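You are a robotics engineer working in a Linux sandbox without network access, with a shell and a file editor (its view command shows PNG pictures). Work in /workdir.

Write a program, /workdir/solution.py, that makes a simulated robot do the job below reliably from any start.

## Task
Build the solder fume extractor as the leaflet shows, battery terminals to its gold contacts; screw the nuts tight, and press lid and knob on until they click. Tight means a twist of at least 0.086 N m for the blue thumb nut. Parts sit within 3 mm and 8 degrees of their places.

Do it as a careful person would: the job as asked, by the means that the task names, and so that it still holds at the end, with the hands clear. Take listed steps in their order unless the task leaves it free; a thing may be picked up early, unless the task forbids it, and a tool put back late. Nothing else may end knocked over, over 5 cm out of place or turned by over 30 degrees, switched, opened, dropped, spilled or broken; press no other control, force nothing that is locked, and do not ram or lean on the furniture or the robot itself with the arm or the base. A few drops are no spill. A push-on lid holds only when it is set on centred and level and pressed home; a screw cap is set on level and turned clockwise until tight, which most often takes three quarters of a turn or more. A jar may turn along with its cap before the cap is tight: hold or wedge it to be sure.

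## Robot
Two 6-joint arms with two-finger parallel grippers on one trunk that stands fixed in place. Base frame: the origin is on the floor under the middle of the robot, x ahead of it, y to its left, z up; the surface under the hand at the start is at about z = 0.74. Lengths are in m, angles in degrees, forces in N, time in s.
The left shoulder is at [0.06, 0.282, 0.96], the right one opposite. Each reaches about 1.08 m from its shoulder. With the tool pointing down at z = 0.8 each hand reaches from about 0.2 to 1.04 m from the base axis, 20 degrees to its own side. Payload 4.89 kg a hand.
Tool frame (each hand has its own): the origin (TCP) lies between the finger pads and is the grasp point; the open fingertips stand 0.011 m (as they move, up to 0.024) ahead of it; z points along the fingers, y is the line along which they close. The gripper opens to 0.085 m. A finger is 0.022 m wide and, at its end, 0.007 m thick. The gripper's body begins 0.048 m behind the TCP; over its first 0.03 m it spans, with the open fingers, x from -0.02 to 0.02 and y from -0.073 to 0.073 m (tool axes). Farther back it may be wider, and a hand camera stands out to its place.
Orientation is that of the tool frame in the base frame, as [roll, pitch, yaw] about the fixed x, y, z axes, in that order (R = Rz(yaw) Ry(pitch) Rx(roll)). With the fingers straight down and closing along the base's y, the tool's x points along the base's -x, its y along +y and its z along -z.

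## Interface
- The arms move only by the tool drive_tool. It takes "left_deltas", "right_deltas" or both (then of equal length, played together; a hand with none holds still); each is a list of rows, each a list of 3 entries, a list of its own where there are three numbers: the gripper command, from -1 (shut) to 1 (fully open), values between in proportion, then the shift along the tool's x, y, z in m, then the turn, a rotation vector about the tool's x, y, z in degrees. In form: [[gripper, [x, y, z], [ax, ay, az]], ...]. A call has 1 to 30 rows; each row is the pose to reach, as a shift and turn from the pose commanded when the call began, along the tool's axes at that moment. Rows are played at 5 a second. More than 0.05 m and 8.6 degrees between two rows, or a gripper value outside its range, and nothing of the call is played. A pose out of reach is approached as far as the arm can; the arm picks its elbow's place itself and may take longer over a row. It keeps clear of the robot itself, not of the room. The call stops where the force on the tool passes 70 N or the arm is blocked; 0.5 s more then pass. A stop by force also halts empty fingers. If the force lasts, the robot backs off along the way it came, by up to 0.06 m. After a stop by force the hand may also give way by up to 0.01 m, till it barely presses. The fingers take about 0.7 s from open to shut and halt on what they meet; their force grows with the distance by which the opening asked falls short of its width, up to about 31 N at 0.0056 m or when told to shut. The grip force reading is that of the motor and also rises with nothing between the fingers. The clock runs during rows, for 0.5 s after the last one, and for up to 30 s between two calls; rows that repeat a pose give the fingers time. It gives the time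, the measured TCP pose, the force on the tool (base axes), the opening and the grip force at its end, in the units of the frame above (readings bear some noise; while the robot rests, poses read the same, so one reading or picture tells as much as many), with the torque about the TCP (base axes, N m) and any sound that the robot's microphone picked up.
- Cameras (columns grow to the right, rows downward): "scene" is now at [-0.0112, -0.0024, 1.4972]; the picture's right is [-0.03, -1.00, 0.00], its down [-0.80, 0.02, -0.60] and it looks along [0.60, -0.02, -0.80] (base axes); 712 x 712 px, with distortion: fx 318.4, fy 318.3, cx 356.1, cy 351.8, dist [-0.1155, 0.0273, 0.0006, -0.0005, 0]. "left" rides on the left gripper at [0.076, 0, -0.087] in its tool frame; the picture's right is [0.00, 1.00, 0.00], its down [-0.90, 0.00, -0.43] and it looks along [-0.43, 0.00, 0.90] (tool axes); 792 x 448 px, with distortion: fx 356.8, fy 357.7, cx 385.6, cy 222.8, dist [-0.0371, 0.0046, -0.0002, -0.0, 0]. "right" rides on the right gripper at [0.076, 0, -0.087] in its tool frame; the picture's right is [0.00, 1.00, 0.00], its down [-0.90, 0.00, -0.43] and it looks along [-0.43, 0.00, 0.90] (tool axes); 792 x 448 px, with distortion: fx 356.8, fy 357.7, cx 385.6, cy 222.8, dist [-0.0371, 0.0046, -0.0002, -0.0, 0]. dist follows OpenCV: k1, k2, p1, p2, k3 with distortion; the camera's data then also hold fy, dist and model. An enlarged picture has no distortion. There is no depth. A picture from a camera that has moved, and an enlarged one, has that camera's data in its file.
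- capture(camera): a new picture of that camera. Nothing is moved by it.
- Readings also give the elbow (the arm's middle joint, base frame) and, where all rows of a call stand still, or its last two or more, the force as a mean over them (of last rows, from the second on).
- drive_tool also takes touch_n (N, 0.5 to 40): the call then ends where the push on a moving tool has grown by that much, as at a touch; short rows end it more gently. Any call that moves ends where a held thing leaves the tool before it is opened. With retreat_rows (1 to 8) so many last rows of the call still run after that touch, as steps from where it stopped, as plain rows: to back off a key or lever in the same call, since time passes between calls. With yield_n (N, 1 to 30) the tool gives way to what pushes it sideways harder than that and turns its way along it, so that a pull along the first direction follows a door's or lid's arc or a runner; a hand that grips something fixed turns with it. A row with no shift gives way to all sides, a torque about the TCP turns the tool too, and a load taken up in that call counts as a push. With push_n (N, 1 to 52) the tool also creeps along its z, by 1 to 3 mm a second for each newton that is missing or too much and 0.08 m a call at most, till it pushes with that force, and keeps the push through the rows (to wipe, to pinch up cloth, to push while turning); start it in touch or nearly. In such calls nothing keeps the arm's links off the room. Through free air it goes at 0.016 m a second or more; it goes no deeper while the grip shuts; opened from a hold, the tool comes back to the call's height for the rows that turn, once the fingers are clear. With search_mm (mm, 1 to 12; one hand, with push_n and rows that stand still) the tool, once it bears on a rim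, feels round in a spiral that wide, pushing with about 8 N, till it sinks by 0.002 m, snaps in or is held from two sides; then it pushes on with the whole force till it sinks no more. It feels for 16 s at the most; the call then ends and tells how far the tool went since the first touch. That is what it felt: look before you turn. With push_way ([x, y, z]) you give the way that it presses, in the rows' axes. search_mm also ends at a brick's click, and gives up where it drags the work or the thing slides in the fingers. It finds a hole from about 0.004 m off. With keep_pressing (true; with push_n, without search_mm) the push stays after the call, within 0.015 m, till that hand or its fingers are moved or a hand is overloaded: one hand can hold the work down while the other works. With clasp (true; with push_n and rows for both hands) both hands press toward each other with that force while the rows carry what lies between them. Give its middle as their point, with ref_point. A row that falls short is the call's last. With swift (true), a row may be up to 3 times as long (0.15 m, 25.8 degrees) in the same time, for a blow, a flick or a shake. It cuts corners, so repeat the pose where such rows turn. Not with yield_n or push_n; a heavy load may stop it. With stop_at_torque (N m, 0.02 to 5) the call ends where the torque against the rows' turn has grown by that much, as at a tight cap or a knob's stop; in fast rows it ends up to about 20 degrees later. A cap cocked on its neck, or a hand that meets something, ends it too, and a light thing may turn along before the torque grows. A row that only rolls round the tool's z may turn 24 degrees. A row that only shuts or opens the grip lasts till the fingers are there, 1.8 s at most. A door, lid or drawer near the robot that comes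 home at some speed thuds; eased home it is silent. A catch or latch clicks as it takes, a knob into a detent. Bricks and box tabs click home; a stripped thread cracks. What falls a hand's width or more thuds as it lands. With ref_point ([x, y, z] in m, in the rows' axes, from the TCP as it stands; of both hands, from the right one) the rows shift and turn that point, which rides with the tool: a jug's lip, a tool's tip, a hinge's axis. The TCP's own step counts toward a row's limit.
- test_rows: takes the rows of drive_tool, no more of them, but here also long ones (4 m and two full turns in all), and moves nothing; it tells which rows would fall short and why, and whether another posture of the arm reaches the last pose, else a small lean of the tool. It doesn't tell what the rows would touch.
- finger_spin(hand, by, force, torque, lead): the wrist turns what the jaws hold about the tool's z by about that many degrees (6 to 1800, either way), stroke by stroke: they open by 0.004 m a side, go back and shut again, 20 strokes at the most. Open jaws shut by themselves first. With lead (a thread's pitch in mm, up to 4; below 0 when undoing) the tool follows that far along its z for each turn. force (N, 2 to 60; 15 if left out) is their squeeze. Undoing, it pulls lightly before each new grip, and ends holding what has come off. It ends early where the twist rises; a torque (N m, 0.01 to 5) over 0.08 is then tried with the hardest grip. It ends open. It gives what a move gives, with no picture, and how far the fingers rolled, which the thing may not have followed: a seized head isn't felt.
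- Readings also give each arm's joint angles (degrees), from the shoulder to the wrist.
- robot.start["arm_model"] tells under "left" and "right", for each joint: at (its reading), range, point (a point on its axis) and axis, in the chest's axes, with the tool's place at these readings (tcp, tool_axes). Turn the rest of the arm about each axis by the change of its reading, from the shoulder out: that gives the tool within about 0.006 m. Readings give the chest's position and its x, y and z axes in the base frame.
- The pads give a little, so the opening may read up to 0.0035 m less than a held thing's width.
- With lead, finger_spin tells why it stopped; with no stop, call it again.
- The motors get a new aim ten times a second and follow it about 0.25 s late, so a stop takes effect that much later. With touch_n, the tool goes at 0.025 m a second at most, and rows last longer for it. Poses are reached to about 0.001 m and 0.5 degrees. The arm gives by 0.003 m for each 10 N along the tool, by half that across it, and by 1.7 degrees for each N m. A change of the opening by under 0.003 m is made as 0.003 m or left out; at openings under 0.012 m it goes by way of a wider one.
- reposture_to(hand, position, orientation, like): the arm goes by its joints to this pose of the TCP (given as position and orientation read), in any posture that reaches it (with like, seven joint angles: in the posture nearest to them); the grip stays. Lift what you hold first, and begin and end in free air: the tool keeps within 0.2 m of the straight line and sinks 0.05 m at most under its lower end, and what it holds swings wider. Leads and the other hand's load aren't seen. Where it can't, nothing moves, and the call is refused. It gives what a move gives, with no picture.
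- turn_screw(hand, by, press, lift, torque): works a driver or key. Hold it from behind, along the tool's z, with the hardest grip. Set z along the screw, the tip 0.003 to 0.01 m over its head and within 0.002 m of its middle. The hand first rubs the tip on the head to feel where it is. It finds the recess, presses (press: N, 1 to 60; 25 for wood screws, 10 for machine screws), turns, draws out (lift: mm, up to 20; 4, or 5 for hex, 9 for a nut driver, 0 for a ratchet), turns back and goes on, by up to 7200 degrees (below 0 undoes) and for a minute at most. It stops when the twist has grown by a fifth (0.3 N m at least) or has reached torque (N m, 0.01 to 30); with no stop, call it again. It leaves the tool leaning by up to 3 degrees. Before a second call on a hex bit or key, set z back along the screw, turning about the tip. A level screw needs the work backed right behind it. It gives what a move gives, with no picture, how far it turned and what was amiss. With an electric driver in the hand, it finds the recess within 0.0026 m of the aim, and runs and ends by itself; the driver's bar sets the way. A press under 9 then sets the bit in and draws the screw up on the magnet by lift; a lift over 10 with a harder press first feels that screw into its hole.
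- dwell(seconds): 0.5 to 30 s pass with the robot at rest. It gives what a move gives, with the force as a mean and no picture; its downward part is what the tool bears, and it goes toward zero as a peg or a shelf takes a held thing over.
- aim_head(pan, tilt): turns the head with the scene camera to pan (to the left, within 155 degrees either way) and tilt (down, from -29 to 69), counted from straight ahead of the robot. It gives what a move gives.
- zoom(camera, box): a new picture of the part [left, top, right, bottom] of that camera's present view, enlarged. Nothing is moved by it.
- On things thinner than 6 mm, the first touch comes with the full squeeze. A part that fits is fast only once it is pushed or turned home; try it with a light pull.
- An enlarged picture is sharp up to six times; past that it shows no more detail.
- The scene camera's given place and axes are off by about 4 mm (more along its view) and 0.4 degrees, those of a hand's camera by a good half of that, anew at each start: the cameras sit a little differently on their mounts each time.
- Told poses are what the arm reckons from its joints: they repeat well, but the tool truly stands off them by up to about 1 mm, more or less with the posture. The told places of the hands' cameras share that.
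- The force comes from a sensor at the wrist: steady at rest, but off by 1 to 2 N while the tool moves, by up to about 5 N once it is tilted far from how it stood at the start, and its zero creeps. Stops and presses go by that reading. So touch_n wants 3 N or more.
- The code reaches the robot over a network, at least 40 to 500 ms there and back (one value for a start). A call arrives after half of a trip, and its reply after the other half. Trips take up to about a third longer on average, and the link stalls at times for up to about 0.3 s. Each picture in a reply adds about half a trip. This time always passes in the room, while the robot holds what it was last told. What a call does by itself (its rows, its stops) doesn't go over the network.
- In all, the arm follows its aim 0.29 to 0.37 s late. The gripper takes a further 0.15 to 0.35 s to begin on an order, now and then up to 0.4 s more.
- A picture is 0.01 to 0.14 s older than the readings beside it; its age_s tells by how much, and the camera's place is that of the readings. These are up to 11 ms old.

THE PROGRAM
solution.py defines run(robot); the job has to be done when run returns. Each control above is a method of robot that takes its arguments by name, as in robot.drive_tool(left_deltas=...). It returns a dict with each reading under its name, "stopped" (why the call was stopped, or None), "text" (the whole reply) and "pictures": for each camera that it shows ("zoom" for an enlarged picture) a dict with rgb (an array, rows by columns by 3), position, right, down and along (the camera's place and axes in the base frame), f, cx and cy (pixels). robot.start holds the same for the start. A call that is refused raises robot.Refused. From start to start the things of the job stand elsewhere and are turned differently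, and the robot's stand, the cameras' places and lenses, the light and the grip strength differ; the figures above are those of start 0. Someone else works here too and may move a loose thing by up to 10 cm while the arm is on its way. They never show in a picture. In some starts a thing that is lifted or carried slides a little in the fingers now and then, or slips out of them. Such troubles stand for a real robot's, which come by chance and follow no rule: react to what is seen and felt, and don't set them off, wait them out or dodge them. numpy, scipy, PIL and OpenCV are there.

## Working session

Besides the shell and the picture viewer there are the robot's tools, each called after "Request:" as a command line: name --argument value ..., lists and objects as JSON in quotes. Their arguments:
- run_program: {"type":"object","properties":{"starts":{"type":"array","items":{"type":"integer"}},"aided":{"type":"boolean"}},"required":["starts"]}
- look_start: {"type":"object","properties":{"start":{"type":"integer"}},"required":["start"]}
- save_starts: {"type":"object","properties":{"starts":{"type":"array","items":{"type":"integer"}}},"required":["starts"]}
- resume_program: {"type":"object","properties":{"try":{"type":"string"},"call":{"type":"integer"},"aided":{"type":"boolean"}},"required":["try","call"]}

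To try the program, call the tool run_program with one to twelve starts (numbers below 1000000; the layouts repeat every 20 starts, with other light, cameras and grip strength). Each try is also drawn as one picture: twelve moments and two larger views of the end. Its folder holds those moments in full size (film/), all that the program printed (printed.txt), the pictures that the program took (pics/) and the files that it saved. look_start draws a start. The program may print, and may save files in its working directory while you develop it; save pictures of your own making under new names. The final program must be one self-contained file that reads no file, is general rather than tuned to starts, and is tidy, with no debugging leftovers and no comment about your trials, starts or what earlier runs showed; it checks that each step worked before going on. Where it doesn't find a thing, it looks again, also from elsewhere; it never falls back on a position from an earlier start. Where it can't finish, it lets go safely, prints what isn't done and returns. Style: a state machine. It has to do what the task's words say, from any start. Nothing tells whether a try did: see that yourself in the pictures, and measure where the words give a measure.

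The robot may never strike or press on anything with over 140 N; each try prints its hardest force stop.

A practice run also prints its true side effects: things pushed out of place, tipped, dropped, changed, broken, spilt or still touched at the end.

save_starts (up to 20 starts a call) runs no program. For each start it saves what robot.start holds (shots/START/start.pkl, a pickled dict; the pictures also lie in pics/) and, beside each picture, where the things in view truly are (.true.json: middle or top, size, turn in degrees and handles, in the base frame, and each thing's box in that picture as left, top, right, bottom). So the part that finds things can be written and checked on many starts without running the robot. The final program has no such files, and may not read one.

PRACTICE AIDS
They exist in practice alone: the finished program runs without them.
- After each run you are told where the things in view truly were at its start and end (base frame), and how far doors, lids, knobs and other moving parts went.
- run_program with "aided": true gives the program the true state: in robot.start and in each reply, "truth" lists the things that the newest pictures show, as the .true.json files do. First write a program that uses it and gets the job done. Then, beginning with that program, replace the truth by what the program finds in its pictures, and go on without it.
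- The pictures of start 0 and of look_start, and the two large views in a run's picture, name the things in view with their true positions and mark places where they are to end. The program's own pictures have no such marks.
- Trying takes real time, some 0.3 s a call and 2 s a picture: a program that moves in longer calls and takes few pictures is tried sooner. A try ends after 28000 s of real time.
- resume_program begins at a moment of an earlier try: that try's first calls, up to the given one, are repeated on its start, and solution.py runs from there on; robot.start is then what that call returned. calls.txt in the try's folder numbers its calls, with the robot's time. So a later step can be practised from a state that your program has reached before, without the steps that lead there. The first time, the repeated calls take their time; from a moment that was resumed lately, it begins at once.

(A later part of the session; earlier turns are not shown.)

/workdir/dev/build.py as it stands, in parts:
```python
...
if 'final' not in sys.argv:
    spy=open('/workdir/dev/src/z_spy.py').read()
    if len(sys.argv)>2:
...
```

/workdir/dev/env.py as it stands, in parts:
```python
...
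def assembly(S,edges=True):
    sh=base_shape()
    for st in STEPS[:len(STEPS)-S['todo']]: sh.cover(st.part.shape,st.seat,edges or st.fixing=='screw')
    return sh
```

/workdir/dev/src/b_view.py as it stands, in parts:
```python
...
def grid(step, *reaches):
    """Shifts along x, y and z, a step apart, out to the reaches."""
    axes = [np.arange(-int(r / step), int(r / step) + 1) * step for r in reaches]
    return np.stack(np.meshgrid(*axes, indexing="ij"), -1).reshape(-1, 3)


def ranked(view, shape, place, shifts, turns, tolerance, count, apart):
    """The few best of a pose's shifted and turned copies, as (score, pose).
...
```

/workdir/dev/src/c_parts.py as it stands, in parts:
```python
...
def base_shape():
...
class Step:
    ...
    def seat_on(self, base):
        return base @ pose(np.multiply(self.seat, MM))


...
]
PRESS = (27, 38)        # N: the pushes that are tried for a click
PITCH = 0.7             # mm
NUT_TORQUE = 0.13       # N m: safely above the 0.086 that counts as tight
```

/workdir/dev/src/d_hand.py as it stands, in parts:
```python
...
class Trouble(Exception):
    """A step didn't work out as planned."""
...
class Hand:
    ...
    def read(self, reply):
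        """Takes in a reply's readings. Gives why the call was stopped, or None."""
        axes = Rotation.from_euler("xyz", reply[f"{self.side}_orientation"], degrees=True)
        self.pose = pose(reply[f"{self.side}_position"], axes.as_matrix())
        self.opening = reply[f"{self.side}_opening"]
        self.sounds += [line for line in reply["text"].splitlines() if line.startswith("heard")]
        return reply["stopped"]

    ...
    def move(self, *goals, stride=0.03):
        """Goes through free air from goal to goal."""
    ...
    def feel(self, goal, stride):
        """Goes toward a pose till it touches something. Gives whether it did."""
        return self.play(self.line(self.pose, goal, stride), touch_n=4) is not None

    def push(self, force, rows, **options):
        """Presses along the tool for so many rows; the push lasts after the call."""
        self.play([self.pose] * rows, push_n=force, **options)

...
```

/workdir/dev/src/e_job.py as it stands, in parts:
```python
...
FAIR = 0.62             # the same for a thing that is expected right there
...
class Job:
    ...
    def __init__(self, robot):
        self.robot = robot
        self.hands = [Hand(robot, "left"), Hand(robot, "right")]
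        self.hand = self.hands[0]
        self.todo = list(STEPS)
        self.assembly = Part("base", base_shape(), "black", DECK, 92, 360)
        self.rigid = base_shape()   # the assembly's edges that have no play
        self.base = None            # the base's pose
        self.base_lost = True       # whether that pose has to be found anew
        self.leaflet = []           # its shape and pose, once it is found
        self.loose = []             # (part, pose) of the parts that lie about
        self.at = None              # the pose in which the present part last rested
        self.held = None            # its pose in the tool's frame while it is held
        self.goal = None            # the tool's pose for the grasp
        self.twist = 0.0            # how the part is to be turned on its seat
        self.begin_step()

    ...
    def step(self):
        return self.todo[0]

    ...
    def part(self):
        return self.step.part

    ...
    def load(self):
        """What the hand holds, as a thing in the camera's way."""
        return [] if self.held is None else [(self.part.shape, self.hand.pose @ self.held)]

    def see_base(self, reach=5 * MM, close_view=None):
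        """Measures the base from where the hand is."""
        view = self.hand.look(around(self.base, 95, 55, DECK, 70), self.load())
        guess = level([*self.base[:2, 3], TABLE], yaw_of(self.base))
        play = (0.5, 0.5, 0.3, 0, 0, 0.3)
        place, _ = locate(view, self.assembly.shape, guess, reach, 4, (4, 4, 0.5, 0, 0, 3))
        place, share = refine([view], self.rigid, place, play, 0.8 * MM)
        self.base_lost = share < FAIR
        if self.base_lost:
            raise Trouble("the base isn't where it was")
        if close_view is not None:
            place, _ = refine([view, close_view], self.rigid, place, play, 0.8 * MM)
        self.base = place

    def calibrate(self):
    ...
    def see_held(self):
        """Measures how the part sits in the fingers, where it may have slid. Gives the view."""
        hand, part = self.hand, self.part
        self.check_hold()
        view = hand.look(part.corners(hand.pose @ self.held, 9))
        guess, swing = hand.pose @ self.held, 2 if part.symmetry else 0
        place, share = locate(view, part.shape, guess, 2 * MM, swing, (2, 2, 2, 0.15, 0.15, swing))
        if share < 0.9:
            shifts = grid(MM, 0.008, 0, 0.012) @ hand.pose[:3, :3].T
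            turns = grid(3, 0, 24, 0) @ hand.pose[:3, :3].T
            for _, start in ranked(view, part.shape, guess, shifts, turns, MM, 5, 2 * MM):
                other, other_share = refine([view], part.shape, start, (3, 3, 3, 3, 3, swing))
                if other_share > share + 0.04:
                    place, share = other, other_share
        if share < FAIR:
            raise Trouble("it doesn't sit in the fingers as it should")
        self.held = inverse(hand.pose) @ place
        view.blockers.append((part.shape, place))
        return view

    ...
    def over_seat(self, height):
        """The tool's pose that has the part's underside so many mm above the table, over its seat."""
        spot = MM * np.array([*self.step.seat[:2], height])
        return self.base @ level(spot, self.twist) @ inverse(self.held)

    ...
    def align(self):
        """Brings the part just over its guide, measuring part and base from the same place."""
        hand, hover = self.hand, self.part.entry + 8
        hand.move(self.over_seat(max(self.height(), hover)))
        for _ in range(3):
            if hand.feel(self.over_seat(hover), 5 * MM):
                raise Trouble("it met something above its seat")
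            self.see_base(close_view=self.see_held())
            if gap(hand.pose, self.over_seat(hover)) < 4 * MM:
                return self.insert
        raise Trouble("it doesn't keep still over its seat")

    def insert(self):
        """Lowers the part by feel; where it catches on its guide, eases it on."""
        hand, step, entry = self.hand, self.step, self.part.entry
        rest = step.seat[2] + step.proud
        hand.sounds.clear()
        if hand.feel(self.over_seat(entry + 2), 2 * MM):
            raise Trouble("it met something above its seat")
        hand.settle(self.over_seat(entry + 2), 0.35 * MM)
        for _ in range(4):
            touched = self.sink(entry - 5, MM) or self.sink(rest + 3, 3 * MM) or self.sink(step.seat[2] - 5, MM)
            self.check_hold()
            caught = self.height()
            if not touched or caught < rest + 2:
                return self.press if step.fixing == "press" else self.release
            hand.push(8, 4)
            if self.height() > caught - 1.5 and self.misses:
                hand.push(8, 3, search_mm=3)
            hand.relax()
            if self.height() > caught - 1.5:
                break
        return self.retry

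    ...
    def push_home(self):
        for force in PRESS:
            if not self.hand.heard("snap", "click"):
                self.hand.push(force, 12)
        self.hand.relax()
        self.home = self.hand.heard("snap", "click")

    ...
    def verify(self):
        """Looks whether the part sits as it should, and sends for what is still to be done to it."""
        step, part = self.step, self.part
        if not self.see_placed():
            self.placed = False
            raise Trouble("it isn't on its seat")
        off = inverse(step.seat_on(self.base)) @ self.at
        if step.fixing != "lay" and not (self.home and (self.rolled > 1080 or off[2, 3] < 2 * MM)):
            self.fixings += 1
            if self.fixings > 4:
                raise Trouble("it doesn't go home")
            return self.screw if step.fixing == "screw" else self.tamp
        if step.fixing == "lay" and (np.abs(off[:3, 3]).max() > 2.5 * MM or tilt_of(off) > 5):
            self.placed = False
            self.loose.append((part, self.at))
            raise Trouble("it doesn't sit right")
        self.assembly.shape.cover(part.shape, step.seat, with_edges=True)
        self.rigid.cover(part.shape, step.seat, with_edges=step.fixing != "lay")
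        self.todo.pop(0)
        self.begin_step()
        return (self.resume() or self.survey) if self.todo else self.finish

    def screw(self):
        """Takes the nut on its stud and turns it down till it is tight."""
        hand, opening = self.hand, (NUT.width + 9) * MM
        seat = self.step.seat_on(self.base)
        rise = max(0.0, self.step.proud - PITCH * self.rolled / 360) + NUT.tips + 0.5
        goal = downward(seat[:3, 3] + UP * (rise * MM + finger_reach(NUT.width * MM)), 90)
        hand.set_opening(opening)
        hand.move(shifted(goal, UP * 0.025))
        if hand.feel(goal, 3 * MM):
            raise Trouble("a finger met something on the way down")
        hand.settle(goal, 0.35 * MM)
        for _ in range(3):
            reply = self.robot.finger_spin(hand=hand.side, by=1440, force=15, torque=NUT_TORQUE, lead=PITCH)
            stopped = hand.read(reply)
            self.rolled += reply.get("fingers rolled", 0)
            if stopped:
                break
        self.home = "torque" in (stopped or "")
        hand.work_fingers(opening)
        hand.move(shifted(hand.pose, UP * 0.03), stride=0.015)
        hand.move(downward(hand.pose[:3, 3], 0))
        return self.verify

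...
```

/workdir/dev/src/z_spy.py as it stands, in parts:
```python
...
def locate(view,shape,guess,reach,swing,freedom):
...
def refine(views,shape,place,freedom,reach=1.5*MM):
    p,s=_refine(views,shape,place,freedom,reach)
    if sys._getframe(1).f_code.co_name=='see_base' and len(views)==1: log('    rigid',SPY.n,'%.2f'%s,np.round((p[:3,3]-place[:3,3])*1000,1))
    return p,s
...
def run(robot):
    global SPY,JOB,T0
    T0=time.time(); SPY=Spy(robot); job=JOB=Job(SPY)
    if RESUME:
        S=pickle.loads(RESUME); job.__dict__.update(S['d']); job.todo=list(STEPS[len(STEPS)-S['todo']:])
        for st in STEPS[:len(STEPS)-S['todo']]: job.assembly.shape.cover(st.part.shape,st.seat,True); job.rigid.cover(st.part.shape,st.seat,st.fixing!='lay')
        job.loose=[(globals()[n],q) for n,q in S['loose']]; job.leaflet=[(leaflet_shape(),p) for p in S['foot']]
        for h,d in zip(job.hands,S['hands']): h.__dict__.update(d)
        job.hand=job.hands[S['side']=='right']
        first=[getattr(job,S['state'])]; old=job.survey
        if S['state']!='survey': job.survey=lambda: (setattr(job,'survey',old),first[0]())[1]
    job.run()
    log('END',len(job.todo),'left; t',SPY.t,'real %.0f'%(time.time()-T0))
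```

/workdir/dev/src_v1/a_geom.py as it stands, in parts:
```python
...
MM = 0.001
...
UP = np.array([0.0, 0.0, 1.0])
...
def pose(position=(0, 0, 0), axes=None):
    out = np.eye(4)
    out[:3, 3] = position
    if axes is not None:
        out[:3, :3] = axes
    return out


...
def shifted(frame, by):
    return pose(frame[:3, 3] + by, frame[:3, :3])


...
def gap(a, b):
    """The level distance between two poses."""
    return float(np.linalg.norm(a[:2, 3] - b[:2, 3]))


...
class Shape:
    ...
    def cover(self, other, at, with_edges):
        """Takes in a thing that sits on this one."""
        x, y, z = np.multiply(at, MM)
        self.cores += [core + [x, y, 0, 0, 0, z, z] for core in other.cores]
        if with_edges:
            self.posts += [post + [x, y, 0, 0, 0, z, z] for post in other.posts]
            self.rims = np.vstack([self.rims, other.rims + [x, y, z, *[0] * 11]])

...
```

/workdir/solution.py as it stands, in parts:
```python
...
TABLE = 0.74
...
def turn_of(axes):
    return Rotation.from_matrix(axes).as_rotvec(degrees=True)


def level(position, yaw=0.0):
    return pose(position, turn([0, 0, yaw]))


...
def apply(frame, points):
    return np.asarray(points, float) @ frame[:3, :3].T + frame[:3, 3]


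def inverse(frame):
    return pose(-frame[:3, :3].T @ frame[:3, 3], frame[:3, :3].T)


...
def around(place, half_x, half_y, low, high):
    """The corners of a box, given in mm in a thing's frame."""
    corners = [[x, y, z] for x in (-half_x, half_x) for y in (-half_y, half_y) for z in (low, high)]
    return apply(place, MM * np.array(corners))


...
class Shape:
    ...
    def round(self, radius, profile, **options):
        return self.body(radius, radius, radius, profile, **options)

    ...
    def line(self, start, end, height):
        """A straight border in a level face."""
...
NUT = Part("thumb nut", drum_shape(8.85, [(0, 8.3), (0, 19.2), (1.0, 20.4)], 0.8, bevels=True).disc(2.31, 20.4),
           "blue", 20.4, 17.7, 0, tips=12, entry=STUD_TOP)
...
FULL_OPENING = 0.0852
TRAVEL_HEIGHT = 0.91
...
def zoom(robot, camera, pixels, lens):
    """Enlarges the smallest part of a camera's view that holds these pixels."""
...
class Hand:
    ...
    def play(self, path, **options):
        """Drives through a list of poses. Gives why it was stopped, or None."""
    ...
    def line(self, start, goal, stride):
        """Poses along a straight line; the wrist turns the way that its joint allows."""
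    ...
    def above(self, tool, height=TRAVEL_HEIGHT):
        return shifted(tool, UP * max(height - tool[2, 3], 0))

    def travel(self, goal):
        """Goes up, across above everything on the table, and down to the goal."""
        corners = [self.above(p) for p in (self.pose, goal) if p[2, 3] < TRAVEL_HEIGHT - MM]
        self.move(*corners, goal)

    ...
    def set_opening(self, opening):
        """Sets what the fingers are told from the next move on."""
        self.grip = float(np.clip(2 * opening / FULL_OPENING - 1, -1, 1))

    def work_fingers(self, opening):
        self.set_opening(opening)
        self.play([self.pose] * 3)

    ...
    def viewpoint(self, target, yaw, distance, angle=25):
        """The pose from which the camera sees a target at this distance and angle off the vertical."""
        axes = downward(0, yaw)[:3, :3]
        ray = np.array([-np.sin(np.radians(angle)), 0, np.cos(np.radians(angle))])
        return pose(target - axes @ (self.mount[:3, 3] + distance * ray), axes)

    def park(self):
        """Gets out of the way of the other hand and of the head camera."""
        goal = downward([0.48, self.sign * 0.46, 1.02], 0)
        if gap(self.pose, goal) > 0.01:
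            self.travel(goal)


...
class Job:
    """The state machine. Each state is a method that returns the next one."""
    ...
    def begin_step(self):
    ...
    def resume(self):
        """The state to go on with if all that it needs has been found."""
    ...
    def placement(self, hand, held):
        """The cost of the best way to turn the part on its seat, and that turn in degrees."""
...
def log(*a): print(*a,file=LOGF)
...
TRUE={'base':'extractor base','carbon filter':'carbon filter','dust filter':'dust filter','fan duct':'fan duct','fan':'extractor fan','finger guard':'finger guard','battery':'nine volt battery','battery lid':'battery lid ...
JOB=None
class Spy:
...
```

```bash
cd /workdir/runs; awk '/^GRASP fan duct/,/^APPROACH fan call/' 012_start50/log.txt | cut -c1-190 | head -60; grep -h -B3 -A3 "^RETRY battery lid" 012_start44/log.txt 012_start48/log.txt | cut -c1-200
```

```text
GRASP fan duct call 86 t 199 real 407
     # 88 204.2 left {'touch_n': 4} [0.5987, 0.2375, 0.7771] [180.0, -0.1, 179.5] F [-0.2, -0.1, 0.3] 0.0744  []
CARRY fan duct call 91 t 209 real 414
    locate 93 see_base [648.5 -35.  740.4] [   0.     0.  -165.5] 0.88 off [2.7 0.9 0.4]
    rigid 93 0.88 [-0.2 -0.  -0. ]
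ALIGN fan duct call 93 t 214 real 419
     # 95 218.3 left {'touch_n': 4} [0.6892, -0.025, 0.876] [-179.7, -0.3, -165.4] F [0.0, -0.4, -0.2] 0.06 z 102.6 []
    locate 96 see_held [687.6 -25.  842.2] [-0.2  0.1 14.4] 0.42 off [-1.6 -0.6 -0.3]
  !! Trouble("it doesn't sit in the fingers as it should")
RECOVER fan duct call 96 t 218 real 424
CARRY fan duct call 97 t 221 real 425
    locate 99 see_base [648.5 -35.  740.7] [   0.     0.  -165.6] 0.91 off [0.2 0.  0.7]
    rigid 99 0.87 [-0.2 -0.  -0.1]
ALIGN fan duct call 99 t 223 real 428
     # 101 227.7 left {'touch_n': 4} [0.6894, -0.0251, 0.8754] [179.9, -0.1, -165.4] F [-0.5, -0.1, 0.4] 0.06 z 101.8 []
    locate 102 see_held [687.5 -25.9 842.2] [ 0.2  0.  13.2] 0.43 off [-1.6 -1.4 -0.2]
  !! Trouble("it doesn't sit in the fingers as it should")
RECOVER fan duct call 102 t 228 real 435
CARRY fan duct call 103 t 231 real 437
    locate 105 see_base [648.4 -35.  740.6] [   0.     0.  -165.6] 0.91 off [0.1 0.  0.6]
    rigid 105 0.88 [-0.2 -0.  -0.1]
ALIGN fan duct call 105 t 232 real 441
     # 107 237.2 left {'touch_n': 4} [0.6891, -0.0249, 0.8768] [180.0, 0.3, -165.4] F [-0.2, 0.7, 1.2] 0.06 z 103.3 ['stopped in row 7 (left hand): touch; the c']
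  !! Trouble('it met something above its seat')
RECOVER fan duct call 107 t 237 real 445
CARRY fan duct call 108 t 239 real 446
    locate 110 see_base [648.6 -35.  740.5] [   0.     0.  -165.5] 0.88 off [0.4 0.  0.5]
    rigid 110 0.83 [-0.3 -0.1 -0. ]
ALIGN fan duct call 110 t 241 real 450
     # 112 245.5 left {'touch_n': 4} [0.6889, -0.0244, 0.8765] [-179.8, -0.3, -165.0] F [0.4, 0.8, 1.5] 0.06 z 103.0 []
    locate 113 see_held [689.  -25.  843.8] [-0.1  0.1 16.1] 0.29 off [ 0.4 -1.2  0.6]
    locate 114 see_base [648.7 -34.9 740.7] [  -0.     0.  -165.5] 0.88 off [0.4 0.1 0.7]
    rigid 114 0.87 [-0.3 -0.  -0.1]
    base [648.4 -35.  740.4] [  -0.     0.  -165.4]
    held [-0.4  -0.93 43.7 ] tilt 0.5
INSERT fan duct call 114 t 246 real 458
     # 115 249.2 left {'touch_n': 4} [0.6887, -0.0234, 0.8791] [-179.2, 0.1, -165.5] F [-0.2, 0.0, 0.1] 0.06 z 95.0 []
     # 116 251.6 left {'touch_n': 4} [0.6889, -0.0235, 0.8737] [-179.2, 0.1, -165.5] F [0.0, 0.1, 0.1] 0.06 z 89.6 []
     # 117 257.0 left {'touch_n': 4} [0.6882, -0.0236, 0.8091] [-179.2, 0.1, -165.5] F [0.3, 0.4, 0.6] 0.06 z 25.0 []
     # 118 259.2 left {'touch_n': 4} [0.6883, -0.024, 0.8061] [-179.3, 0.0, -165.5] F [-0.2, 0.0, 1.5] 0.06 z 22.0 ['stopped in row 7 (left hand): touch; the c']
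RELEASE fan duct call 118 t 259 real 469
VERIFY fan duct call 120 t 263 real 472
    locate 121 see_base [648.5 -35.  740.1] [  -0.     0.  -165.4] 0.70 off [ 0.1 -0.1  0.1]
    rigid 121 0.88 [-0.1 -0.   0. ]
    locate 122 see_placed [688.4 -24.5 762.5] [  -0.3   -0.  -165.6] 1.00 off [-0.7 -0.   0.3]
    locate 122 see_placed [688.4 -24.5 762.5] [  -0.4    0.  -165.6] 1.00 off [-0.7 -0.  -3.6]
    locate 122 see_placed [686.6 -26.2 771.7] [  -2.8    0.9 -165.3] 0.44 off [-2.5 -1.7  0.6]
    base [648.5 -35.1 740.2] [  -0.     0.  -165.4]
APPROACH fan call 122 t 263 real 476
     # 458 1624.9 right {'touch_n': 4} [0.6546, -0.0371, 0.7983] [179.9, -0.2, -173.7] F [0.3, -0.7, 0.5] 0.0585 z 30.3 ['stopped in row 6 (right hand): touch; the ']
     # 459 1626.4 right {'push_n': 8} [0.6544, -0.0372, 0.798] [-179.9, 0.2, -173.6] F [1.0, 1.1, 8.0] 0.0585 z 30.0 []
     # 460 1628.8 right {'push_n': 2} [0.6546, -0.0372, 0.7982] [-180.0, -0.1, -173.7] F [0.4, -0.5, 2.1] 0.0585 z 30.2 []
RETRY battery lid call 460 t 1629 real 3141
ALIGN battery lid call 461 t 1630 real 3143
     # 463 1632.2 right {'touch_n': 4} [0.6549, -0.037, 0.8056] [-180.0, -0.2, -173.5] F [-0.1, -0.4, -0.7] 0.0585 z 37.6 []
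    locate 464 see_held [654.6 -36.7 776.7] [ 0.1 -0.   6.5] 0.99 off [ 0.1 -0.1 -0.1]
--
     # 391 1274.2 right {'touch_n': 4} [0.6417, -0.0532, 0.798] [179.5, -0.1, 93.7] F [0.3, 0.0, 1.1] 0.0584 z 30.4 ['stopped in row 6 (right hand): touch; the ']
     # 392 1275.8 right {'push_n': 8} [0.6418, -0.0531, 0.7978] [179.7, -0.1, 93.8] F [0.0, -0.4, 7.4] 0.0584 z 30.2 []
     # 393 1278.1 right {'push_n': 2} [0.6417, -0.0531, 0.7979] [179.6, -0.1, 93.7] F [0.2, -0.2, 3.3] 0.0584 z 30.3 []
RETRY battery lid call 393 t 1278 real 2681
ALIGN battery lid call 394 t 1280 real 2683
     # 396 1281.7 right {'touch_n': 4} [0.6416, -0.0522, 0.8054] [179.5, 0.5, 93.7] F [0.6, -0.2, 0.4] 0.0584 z 37.8 []
    locate 397 see_held [636.7 -51.9 777.4] [ -0.3  -0.2 -86.4] 0.82 off [-1.8 -0.1 -0. ]
```

```bash
cd /workdir/dev; cp -r src src_v2; python3 - <<'E'
import re
p='src/e_job.py'; s=open(p).read()
def rep(a,b):
    global s
    assert s.count(a)==1,(s.count(a),a)
    s=s.replace(a,b)
rep('''        self.rigid = base_shape()   # the assembly's edges that have no play
''','''        self.rigid = base_shape()   # the same, with the edges of the parts that are fixed on it
''')
rep('''        """What the hand holds, as a thing in the camera's way."""
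        return [] if self.held is None else [(self.part.shape, self.hand.pose @ self.held)]
''','''        """The present part, in the fingers or on its seat, as a thing in the camera's way."""
        if self.held is not None:
            return [(self.part.shape, self.hand.pose @ self.held)]
        return [(self.part.shape, self.step.seat_on(self.base))] if self.placed else []
''')
rep('''        play = (0.5, 0.5, 0.3, 0, 0, 0.3)
        place, _ = locate(view, self.assembly.shape, guess, reach, 4, (4, 4, 0.5, 0, 0, 3))
        place, share = refine([view], self.rigid, place, play, 0.8 * MM)
        self.base_lost = share < FAIR
        if self.base_lost:
            raise Trouble("the base isn't where it was")
        if close_view is not None:
            place, _ = refine([view, close_view], self.rigid, place, play, 0.8 * MM)
        self.base = place
''','''        place, share = locate(view, self.rigid, guess, reach, 4, (4, 4, 0.5, 0, 0, 3))
        self.base_lost = share < FAIR
        if self.base_lost:
            raise Trouble("the base isn't where it was")
        views = [view] if close_view is None else [view, close_view]
        self.base, _ = refine(views, self.rigid, place, (0.5, 0.5, 0.3, 0, 0, 0.3), 0.8 * MM)
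''')
rep('''        self.assembly.shape.cover(part.shape, step.seat, with_edges=True)''','''        self.assembly.shape.cover(part.shape, step.seat, with_edges=False)''')
rep('''        if step.fixing != "lay" and not (self.home and (self.rolled > 1080 or off[2, 3] < 2 * MM)):''','''        if step.fixing != "lay" and not self.home:''')
rep('''            self.rolled += reply.get("fingers rolled", 0)''','''            self.rolled += reply["fingers rolled"]''')
rep('''        self.home = "torque" in (stopped or "")
''','''        self.home = "torque" in (stopped or "") and self.rolled > LEAST_TURN
''')
rep('''                self.hand.push(force, 12)''','''                self.hand.push(force, 8)''')
rep('''            shifts = grid(MM, 0.008, 0, 0.012) @ hand.pose[:3, :3].T
            turns = grid(3, 0, 24, 0) @ hand.pose[:3, :3].T
            for _, start in ranked(view, part.shape, guess, shifts, turns, MM, 5, 2 * MM):
                other, other_share = refine([view], part.shape, start, (3, 3, 3, 3, 3, swing))
''','''            shifts = grid(1.2 * MM, 0.008, 0.0025, 0.018) @ hand.pose[:3, :3].T
            turns = grid(4, 0, 24, 0) @ hand.pose[:3, :3].T
            for _, start in ranked(view, part.shape, guess, shifts, turns, 1.2 * MM, 6, 2 * MM):
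                other, other_share = refine([view], part.shape, start, (3, 3, 3, 3, 3, swing), 2 * MM)
''')
rep('''        for _ in range(3):
            if hand.feel(self.over_seat(hover), 5 * MM):
                raise Trouble("it met something above its seat")
            self.see_base(close_view=self.see_held())
            if gap(hand.pose, self.over_seat(hover)) < 4 * MM:
                return self.insert
''','''        for _ in range(4):
            touched = hand.feel(self.over_seat(hover), 5 * MM)
            if touched:
                hand.move(shifted(hand.pose, UP * 0.008))
            self.see_base(close_view=self.see_held())
            if gap(hand.pose, self.over_seat(hover)) < 4 * MM and not touched:
                return self.insert
''')
rep('''        if hand.feel(self.over_seat(entry + 2), 2 * MM):
            raise Trouble("it met something above its seat")
''','''        if hand.feel(self.over_seat(entry + 2), 2 * MM):
            return self.retry
''')
open(p,'w').write(s)
p='src/c_parts.py'; s=open(p).read()
rep('''PRESS = (27, 38)        # N: the pushes that are tried for a click
PITCH = 0.7             # mm
NUT_TORQUE = 0.13       # N m: safely above the 0.086 that counts as tight
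''','''PRESS = (14, 21, 28, 38)    # N: the pushes that are tried for a click
PITCH = 0.7                 # mm
NUT_TORQUE = 0.13           # N m: safely above the 0.086 that counts as tight
LEAST_TURN = 1080           # degrees: a nut that stops sooner has jammed
''')
open(p,'w').write(s)
p='src/z_spy.py'; s=open(p).read()
rep("job.assembly.shape.cover(st.part.shape,st.seat,True)","job.assembly.shape.cover(st.part.shape,st.seat,False)")
open(p,'w').write(s)
E
grep -h "push_n': 27" ../runs/012_*/log.txt | cut -c1-170 | head -30; python3 -c "
import json,glob
f=sorted(glob.glob('/workdir/shots/*/pics/*scene.true.json'))[0]
for t in json.load(open(f)): print(t)
" | cut -c1-330 | head -30
```

```text
     # 376 1295.1 right {'push_n': 27} [0.591, -0.0556, 0.7909] [179.7, 0.4, 142.3] F [-4.3, -3.7, 27.6] 0.0589 z 22.8 ['heard: snap']
     # 400 1341.3 right {'push_n': 27} [0.624, -0.0807, 0.786] [180.0, 0.2, 142.5] F [-3.4, -2.2, 23.7] 0.02 z 16.1 ['heard: snap']
     # 370 1333.5 right {'push_n': 27} [0.5468, -0.0136, 0.7908] [180.0, 0.1, 129.7] F [-6.9, -4.0, 25.9] 0.0585 z 22.2 ['heard: snap']
     # 393 1384.8 right {'push_n': 27} [0.52, 0.0185, 0.7896] [179.8, -0.3, 129.9] F [-5.5, -3.5, 21.7] 0.0197 z 17.6 ['heard: snap']
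     # 369 1271.5 right {'push_n': 27} [0.6403, 0.0304, 0.7913] [179.8, 0.0, 153.6] F [-5.5, -3.7, 27.9] 0.0583 z 22.1 ['heard: snap']
     # 391 1316.0 right {'push_n': 27} [0.6045, 0.0487, 0.8005] [-179.7, 0.3, 153.3] F [-6.2, -4.5, 27.0] 0.0187 z 25.7 ['heard: snap']
     # 363 1272.9 right {'push_n': 27} [0.6377, 0.0044, 0.7811] [180.0, 0.5, 164.9] F [-4.7, -3.5, 24.0] 0.0585 z 13.8 ['heard: snap']
     # 386 1321.3 right {'push_n': 27} [0.6756, -0.0057, 0.7858] [179.9, 0.7, 164.8] F [-4.1, -3.6, 25.3] 0.0201 z 16.2 []
     # 396 1345.3 right {'push_n': 27} [0.6738, -0.0048, 0.8059] [179.9, 0.1, 164.8] F [-7.8, -3.6, 27.2] 0.0  ['heard: snap']
     # 475 1655.4 right {'push_n': 27, 'search_mm': 3} [0.6538, -0.0392, 0.7901] [178.7, 0.5, -174.3] F [2.7, 2.4, -1.6] 0.0585 z 22.2 ['the right tool went since the fir
     # 500 1699.9 right {'push_n': 27} [0.6951, -0.035, 0.7857] [180.0, 0.1, -174.7] F [-4.0, -3.5, 26.9] 0.0201 z 15.8 ['heard: snap']
     # 508 1717.9 right {'push_n': 27} [0.6924, -0.0353, 0.8057] [-180.0, 0.4, -174.7] F [-4.1, -3.1, 26.1] 0.0  []
     # 517 1739.1 right {'push_n': 27} [0.692, -0.0353, 0.8055] [180.0, 0.2, -174.8] F [-6.8, -4.0, 26.5] 0.0  []
     # 526 1760.1 right {'push_n': 27} [0.6925, -0.0353, 0.8055] [179.6, 0.1, -174.7] F [-6.2, -4.1, 26.8] 0.0  []
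     # 535 1781.3 right {'push_n': 27} [0.6922, -0.035, 0.8056] [-179.9, 0.2, -174.9] F [-6.6, -4.1, 26.4] 0.0  []
     # 342 1283.2 right {'push_n': 27} [0.581, -0.064, 0.7914] [-179.8, 0.0, 157.0] F [-4.5, -2.8, 24.4] 0.0584 z 22.5 ['heard: snap']
     # 368 1336.6 right {'push_n': 27} [0.616, -0.0786, 0.7956] [179.8, 0.3, 157.3] F [-5.7, -2.3, 25.8] 0.0192 z 25.2 ['heard: snap']
     # 373 1257.9 right {'push_n': 27} [0.6439, -0.1395, 0.79] [-179.9, 0.5, -154.5] F [-6.0, 0.0, 27.4] 0.0584 z 22.3 ['heard: snap']
     # 397 1302.8 right {'push_n': 27} [0.6824, -0.1214, 0.7864] [-179.9, 0.2, -154.8] F [-1.7, 1.4, 20.5] 0.0196 z 16.1 ['heard: snap']
     # 407 1320.6 right {'push_n': 27, 'search_mm': 3} [0.6373, -0.0574, 0.7891] [178.2, -0.8, 90.1] F [1.2, -0.4, 1.7] 0.0588 z 21.4 ['the right tool went since the firs
     # 435 1368.7 right {'push_n': 27} [0.6378, -0.0977, 0.7866] [179.8, -0.3, 90.4] F [-5.7, 0.6, 25.9] 0.0199 z 17.8 ['heard: snap']
     # 443 1387.0 right {'push_n': 27} [0.6386, -0.0944, 0.8061] [179.7, 0.0, 90.1] F [-7.0, -3.3, 27.2] 0.0  []
     # 452 1409.0 right {'push_n': 27} [0.6389, -0.0949, 0.806] [179.7, 0.2, 90.2] F [-6.2, -3.1, 25.2] 0.0  []
     # 461 1430.8 right {'push_n': 27} [0.6384, -0.0944, 0.8061] [179.8, 0.1, 89.9] F [-7.0, -3.3, 27.5] 0.0  []
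     # 470 1452.8 right {'push_n': 27} [0.6396, -0.0945, 0.8062] [179.7, 0.1, 90.5] F [-4.4, -3.2, 26.5] 0.0  []
     # 355 1245.2 right {'push_n': 27} [0.6565, -0.048, 0.7896] [179.9, -0.3, -98.0] F [-5.1, -3.3, 26.6] 0.0584 z 20.5 ['heard: snap']
     # 380 1293.0 right {'push_n': 27} [0.6496, -0.0911, 0.7993] [179.8, 0.6, -97.9] F [-8.2, -6.3, 27.0] 0.0192 z 25.8 ['heard: snap']
     # 369 1321.0 right {'push_n': 27} [0.6197, -0.04, 0.7823] [179.9, 0.3, -164.2] F [-3.0, 0.0, 21.7] 0.0584 z 13.9 ['heard: snap']
     # 392 1371.5 right {'push_n': 27} [0.5812, -0.0511, 0.7858] [179.9, 0.3, -163.9] F [-4.5, -4.0, 26.5] 0.0196 z 16.6 []
     # 402 1395.9 right {'push_n': 27} [0.5802, -0.0514, 0.806] [-179.6, -0.1, -163.9] F [-6.7, -3.8, 27.5] 0.0  ['heard: snap']
time_s
things
```

```bash
cd /workdir/dev; python3 -c "
import json,glob
f=sorted(glob.glob('/workdir/shots/*/pics/*scene.true.json'))[0]
for t in json.load(open(f))['things']: print(t)
" | cut -c1-260 | head -24; grep -h "TRUTH" ../runs/012_start46/log.txt | tail -5; cat src/x_gather.py; cat ../runs/012_start46/printed.txt | tail -5
```

```text
{'name': 'extractor base', 'centre': [0.57, -0.04, 0.787], 'size': [0.176, 0.092, 0.094], 'yaw': -37.0, 'tilt': 0, 'foot_top_z': [0.74, 0.834], 'box': [332, 323, 389, 378]}
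{'name': 'carbon filter', 'centre': [0.657, -0.213, 0.752], 'size': [0.046, 0.046, 0.016], 'yaw': -86.0, 'tilt': 0, 'foot_top_z': [0.744, 0.76], 'box': [407, 318, 423, 332]}
{'name': 'dust filter', 'centre': [0.662, -0.295, 0.751], 'size': [0.046, 0.046, 0.015], 'yaw': -86.0, 'tilt': 0, 'foot_top_z': [0.744, 0.759], 'box': [433, 318, 447, 331]}
{'name': 'fan duct', 'centre': [0.547, 0.239, 0.76], 'size': [0.06, 0.06, 0.032], 'yaw': -90.0, 'tilt': 0, 'foot_top_z': [0.744, 0.776], 'box': [252, 344, 277, 368]}
{'name': 'extractor fan', 'centre': [0.547, 0.145, 0.756], 'size': [0.06, 0.06, 0.025], 'yaw': -90.0, 'tilt': 0, 'foot_top_z': [0.744, 0.769], 'box': [286, 344, 309, 367]}
{'name': 'finger guard', 'centre': [0.651, 0.239, 0.75], 'size': [0.06, 0.06, 0.013], 'yaw': -90.0, 'tilt': 0, 'foot_top_z': [0.744, 0.757], 'box': [260, 324, 281, 340]}
{'name': 'nine volt battery', 'centre': [0.55, -0.21, 0.752], 'size': [0.026, 0.048, 0.017], 'yaw': -86.0, 'tilt': 0, 'foot_top_z': [0.744, 0.761], 'box': [413, 345, 426, 361]}
{'name': 'battery lid', 'centre': [0.555, -0.274, 0.754], 'size': [0.036, 0.059, 0.021], 'yaw': -86.0, 'tilt': 0, 'foot_top_z': [0.744, 0.765], 'box': [431, 340, 449, 361]}
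{'name': 'speed knob', 'centre': [0.559, -0.336, 0.752], 'size': [0.02, 0.02, 0.017], 'yaw': -86.0, 'tilt': 0, 'foot_top_z': [0.744, 0.761], 'box': [456, 345, 464, 354]}
{'name': 'blue thumb nut', 'centre': [0.622, 0.173, 0.754], 'size': [0.018, 0.018, 0.02], 'yaw': -90.0, 'tilt': 0, 'foot_top_z': [0.744, 0.764], 'box': [287, 332, 293, 340]}
{'name': 'blue thumb nut', 'centre': [0.672, 0.173, 0.754], 'size': [0.018, 0.018, 0.02], 'yaw': -90.0, 'tilt': 0, 'foot_top_z': [0.744, 0.764], 'box': [288, 320, 295, 328]}
{'name': 'blue thumb nut', 'centre': [0.622, 0.123, 0.754], 'size': [0.018, 0.018, 0.02], 'yaw': -90.0, 'tilt': 0, 'foot_top_z': [0.744, 0.764], 'box': [303, 332, 310, 340]}
{'name': 'blue thumb nut', 'centre': [0.672, 0.123, 0.754], 'size': [0.018, 0.018, 0.02], 'yaw': -90.0, 'tilt': 0, 'foot_top_z': [0.744, 0.764], 'box': [304, 320, 311, 327]}
{'name': 'filter parts tray', 'centre': [0.602, -0.269, 0.746], 'size': [0.2, 0.21, 0.012], 'yaw': -86.0, 'tilt': 0, 'foot_top_z': [0.74, 0.752], 'box': [398, 312, 476, 371]}
{'name': 'fan parts tray', 'centre': [0.599, 0.192, 0.746], 'size': [0.2, 0.21, 0.013], 'yaw': -90.0, 'tilt': 0, 'foot_top_z': [0.74, 0.753], 'box': [246, 317, 318, 375]}
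{'name': 'orange workshop t-shirt', 'centre': [0.609, -0.539, 0.776], 'corners': [[0.509, -0.512, 0.746], [0.545, -0.638, 0.749], [0.694, -0.577, 0.75], [0.677, -0.431, 0.744]], 'top_z': 0.868, 'own_corners': [[0.613, -0.458, 0.742], [0.632, -0.534, 0.741], [0
   TRUTH 85 fan duct [0.568, 0.174, 0.76] -96.0 tilt 0
   TRUTH 191 blue thumb nut [0.354, -0.197, 0.75] -102.0 tilt 0
import pickle
def run(robot):
    T=robot.start['truth']; TT={t['name']:t for t in T}
    base=level([*TT['extractor base']['centre'][:2],TABLE],TT['extractor base']['yaw'])
    H={s:Hand(robot,s) for s in('left','right')}
    S=[]
    def slim(p): return {k:v for k,v in p.items()}
    for h in H.values(): h.park()
    r=robot.aim_head(pan=0,tilt=50)
    print(list(r.keys()), list(r['pictures'].keys()) if r.get('pictures') else None)
    r=robot.capture(camera='scene'); lens=r['pictures']['scene']; S.append(dict(tag='scene',pic=lens))
    cam=View(lens)
    for y in (0.22,0.05,-0.12,-0.29):
        pts=np.array([[x,y+dy,0.75] for x in(0.45,0.80) for dy in(-0.17,0.17)])
        S.append(dict(tag='tile',pic=zoom(robot,'scene',cam.project(pts),lens)))
    pts=np.array([[x,dy,0.75] for x in(0.45,0.80) for dy in(-0.48,0.4)])
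    S.append(dict(tag='all',pic=zoom(robot,'scene',cam.project(pts),lens)))
    for side,h in H.items():
        def look(tag,pts):
            local=apply(inverse(h.pose@h.mount),pts)
            px=h.lens['f']*local[:,:2]/np.maximum(local[:,2:],0.02)
            pic=zoom(robot,side,px+[h.lens['cx'],h.lens['cy']],h.lens)
            S.append(dict(tag=tag,side=side,pic=pic,tool=h.pose.copy(),opening=h.opening))
        tray=TT['fan parts tray' if side=='left' else 'filter parts tray']
        h.travel(h.viewpoint(np.array(tray['centre']),0,0.36,20))
        look('tray',around(level(tray['centre']),0.15e3,0.2e3,0,10))
        for yaw,dist,ang,sh in ((0,0.29,25,0.07),(75,0.27,25,0),(-75,0.27,25,0),(0,0.29,25,-0.07),(0,0.23,20,0)):
            h.travel(h.viewpoint(base[:3,3]+[0,sh,0.04],yaw,dist,ang))
            look('calib',around(base,98,56,22,50))
        h.park()
    pickle.dump(dict(truth=T,shots=S),open('shots.pkl','wb'))
thumb nut: the base isn't where it was
thumb nut: the base isn't where it was
thumb nut: the base isn't where it was
thumb nut: the base isn't where it was
Not done: thumb nut, thumb nut, thumb nut, thumb nut, battery, battery lid, speed knob
```

```bash
cd /workdir/dev; cat > src/x_drop.py <<'E'

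# ==== dev: drop every part somewhere on its way and photograph it ====
import random
def run(robot):
    global SPY,JOB,T0
    T0=time.time(); SPY=Spy(robot); job=JOB=Job(SPY)
    rnd=random.Random(int(abs(robot.start['left_position'][0])*1e6)+int(abs(robot.start['right_position'][1])*1e7))
    build=rnd.random()<0.55; log('BUILD',build)
    shots=[]; last={}
    oldnote=SPY.note
    def note(out):
        if out.get('truth'): last['truth']=out['truth']
    SPY.note=note
    normal=job.carry
    def shot(tag,target,yaw,dist,half,drop):
        h=job.hand; h.set_opening(FULL_OPENING); h.travel(h.viewpoint(np.array(target),yaw,dist))
        local=apply(inverse(h.pose@h.mount),around(level(target),half,half,0,20))
        px=h.lens['f']*local[:,:2]/np.maximum(local[:,2:],0.02)
        pic=zoom(SPY,h.side,px+[h.lens['cx'],h.lens['cy']],h.lens)
        shots.append(dict(tag=tag,n=SPY.n,side=h.side,pic=dict(pic),mount=h.mount,mount_error=h.mount_error,truth=last['truth'],base=job.base,
            built=5 if build and len(job.todo)<=7 else 0,step=12-len(job.todo),drop=drop,foot=[p for _,p in job.leaflet],loose=[(p.name,q) for p,q in job.loose]))
        pickle.dump(shots,open('shots.pkl','wb'))
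    def carry():
        if build and len(job.todo)>7: return normal()
        h=job.hand; job.twist=job.placement(h,job.held)[1]
        goal=job.over_seat(135); low=job.over_seat(job.part.entry+8)
        path=[]; start=h.pose
        for g in [h.above(p) for p in (h.pose,goal) if p[2,3]<TRAVEL_HEIGHT-MM]+[goal]:
            path+=h.line(start,g,0.03); start=g
        n=len(path); path+=[goal]*1+h.line(goal,low,0.02)+[low]*2
        k=rnd.randrange(1,len(path)-2)
        if k>20: h.play(path[:k-10]); path=path[k-10:]; k=10
        steps=[inverse(h.pose)@g for g in path[:k+3]]
        shut=h.grip; h.set_opening((job.part.width+10)*MM)
        rows=[[shut if i<k else h.grip,s[:3,3].tolist(),turn_of(s[:3,:3]).tolist()] for i,s in enumerate(steps)]
        h.read(SPY.drive_tool(**{h.side+'_deltas':rows}))
        drop=path[k]@job.held; job.held=None
        h.move(h.above(h.pose))
        name=TRUE[job.part.name]
        shot('wide',[*drop[:2,3],TABLE],0,0.30,130,drop)
        known=[q[:3,3] for p,q in job.loose if p is job.part]+job.__dict__.setdefault('gone',[])*(job.part is NUT)
        T=[t for t in last['truth'] if t['name']==name and all(np.linalg.norm(np.array(t['centre'])[:2]-q[:2])>0.008 for q in known)]
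        if T:
            t=min(T,key=lambda t:np.linalg.norm(np.array(t['centre'])[:2]-drop[:2,3]))
            if job.part is NUT: job.gone.append(np.array(t['centre']))
            log('DROP',job.part.name,'from',np.round(drop[:3,3]*1000),'to',t['centre'],'size',t['size'],'yaw',t['yaw'],'tilt',t['tilt'],t['foot_top_z'],'inbase',np.round(apply(inverse(job.base),t['centre'])*1000))
            for yaw in (0,rnd.choice((-70,70))): shot('close',t['centre'],yaw,0.22,55,drop); shots[-1]['t']=t
            pickle.dump(shots,open('shots.pkl','wb'))
        else: log('DROP',job.part.name,'from',np.round(drop[:3,3]*1000),'NOT SEEN')
        return skip
    def skip():
        job.todo.pop(0); job.begin_step(); job.held=None
        if job.todo and job.base_lost: return job.survey
        return (job.resume() or skip) if job.todo else None
    job.carry=carry
    state=job.survey
    while state:
        try: state=state()
        except (Trouble,robot.Refused) as e:
            log('SKIP',e); job.hand.work_fingers(job.hand.opening+8*MM); job.hand.move(job.hand.above(job.hand.pose)); state=skip
    for h in job.hands: h.park()
    log('END')
E
python3 - <<'E'
src=''.join(open(f'/workdir/dev/src/{f}.py').read() for f in ('a_geom','b_view','c_parts','d_hand','e_job','z_spy','x_drop'))
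open('/workdir/solution.py','w').write(src); compile(src,'s','exec')
E
```

```text
(no output)
```

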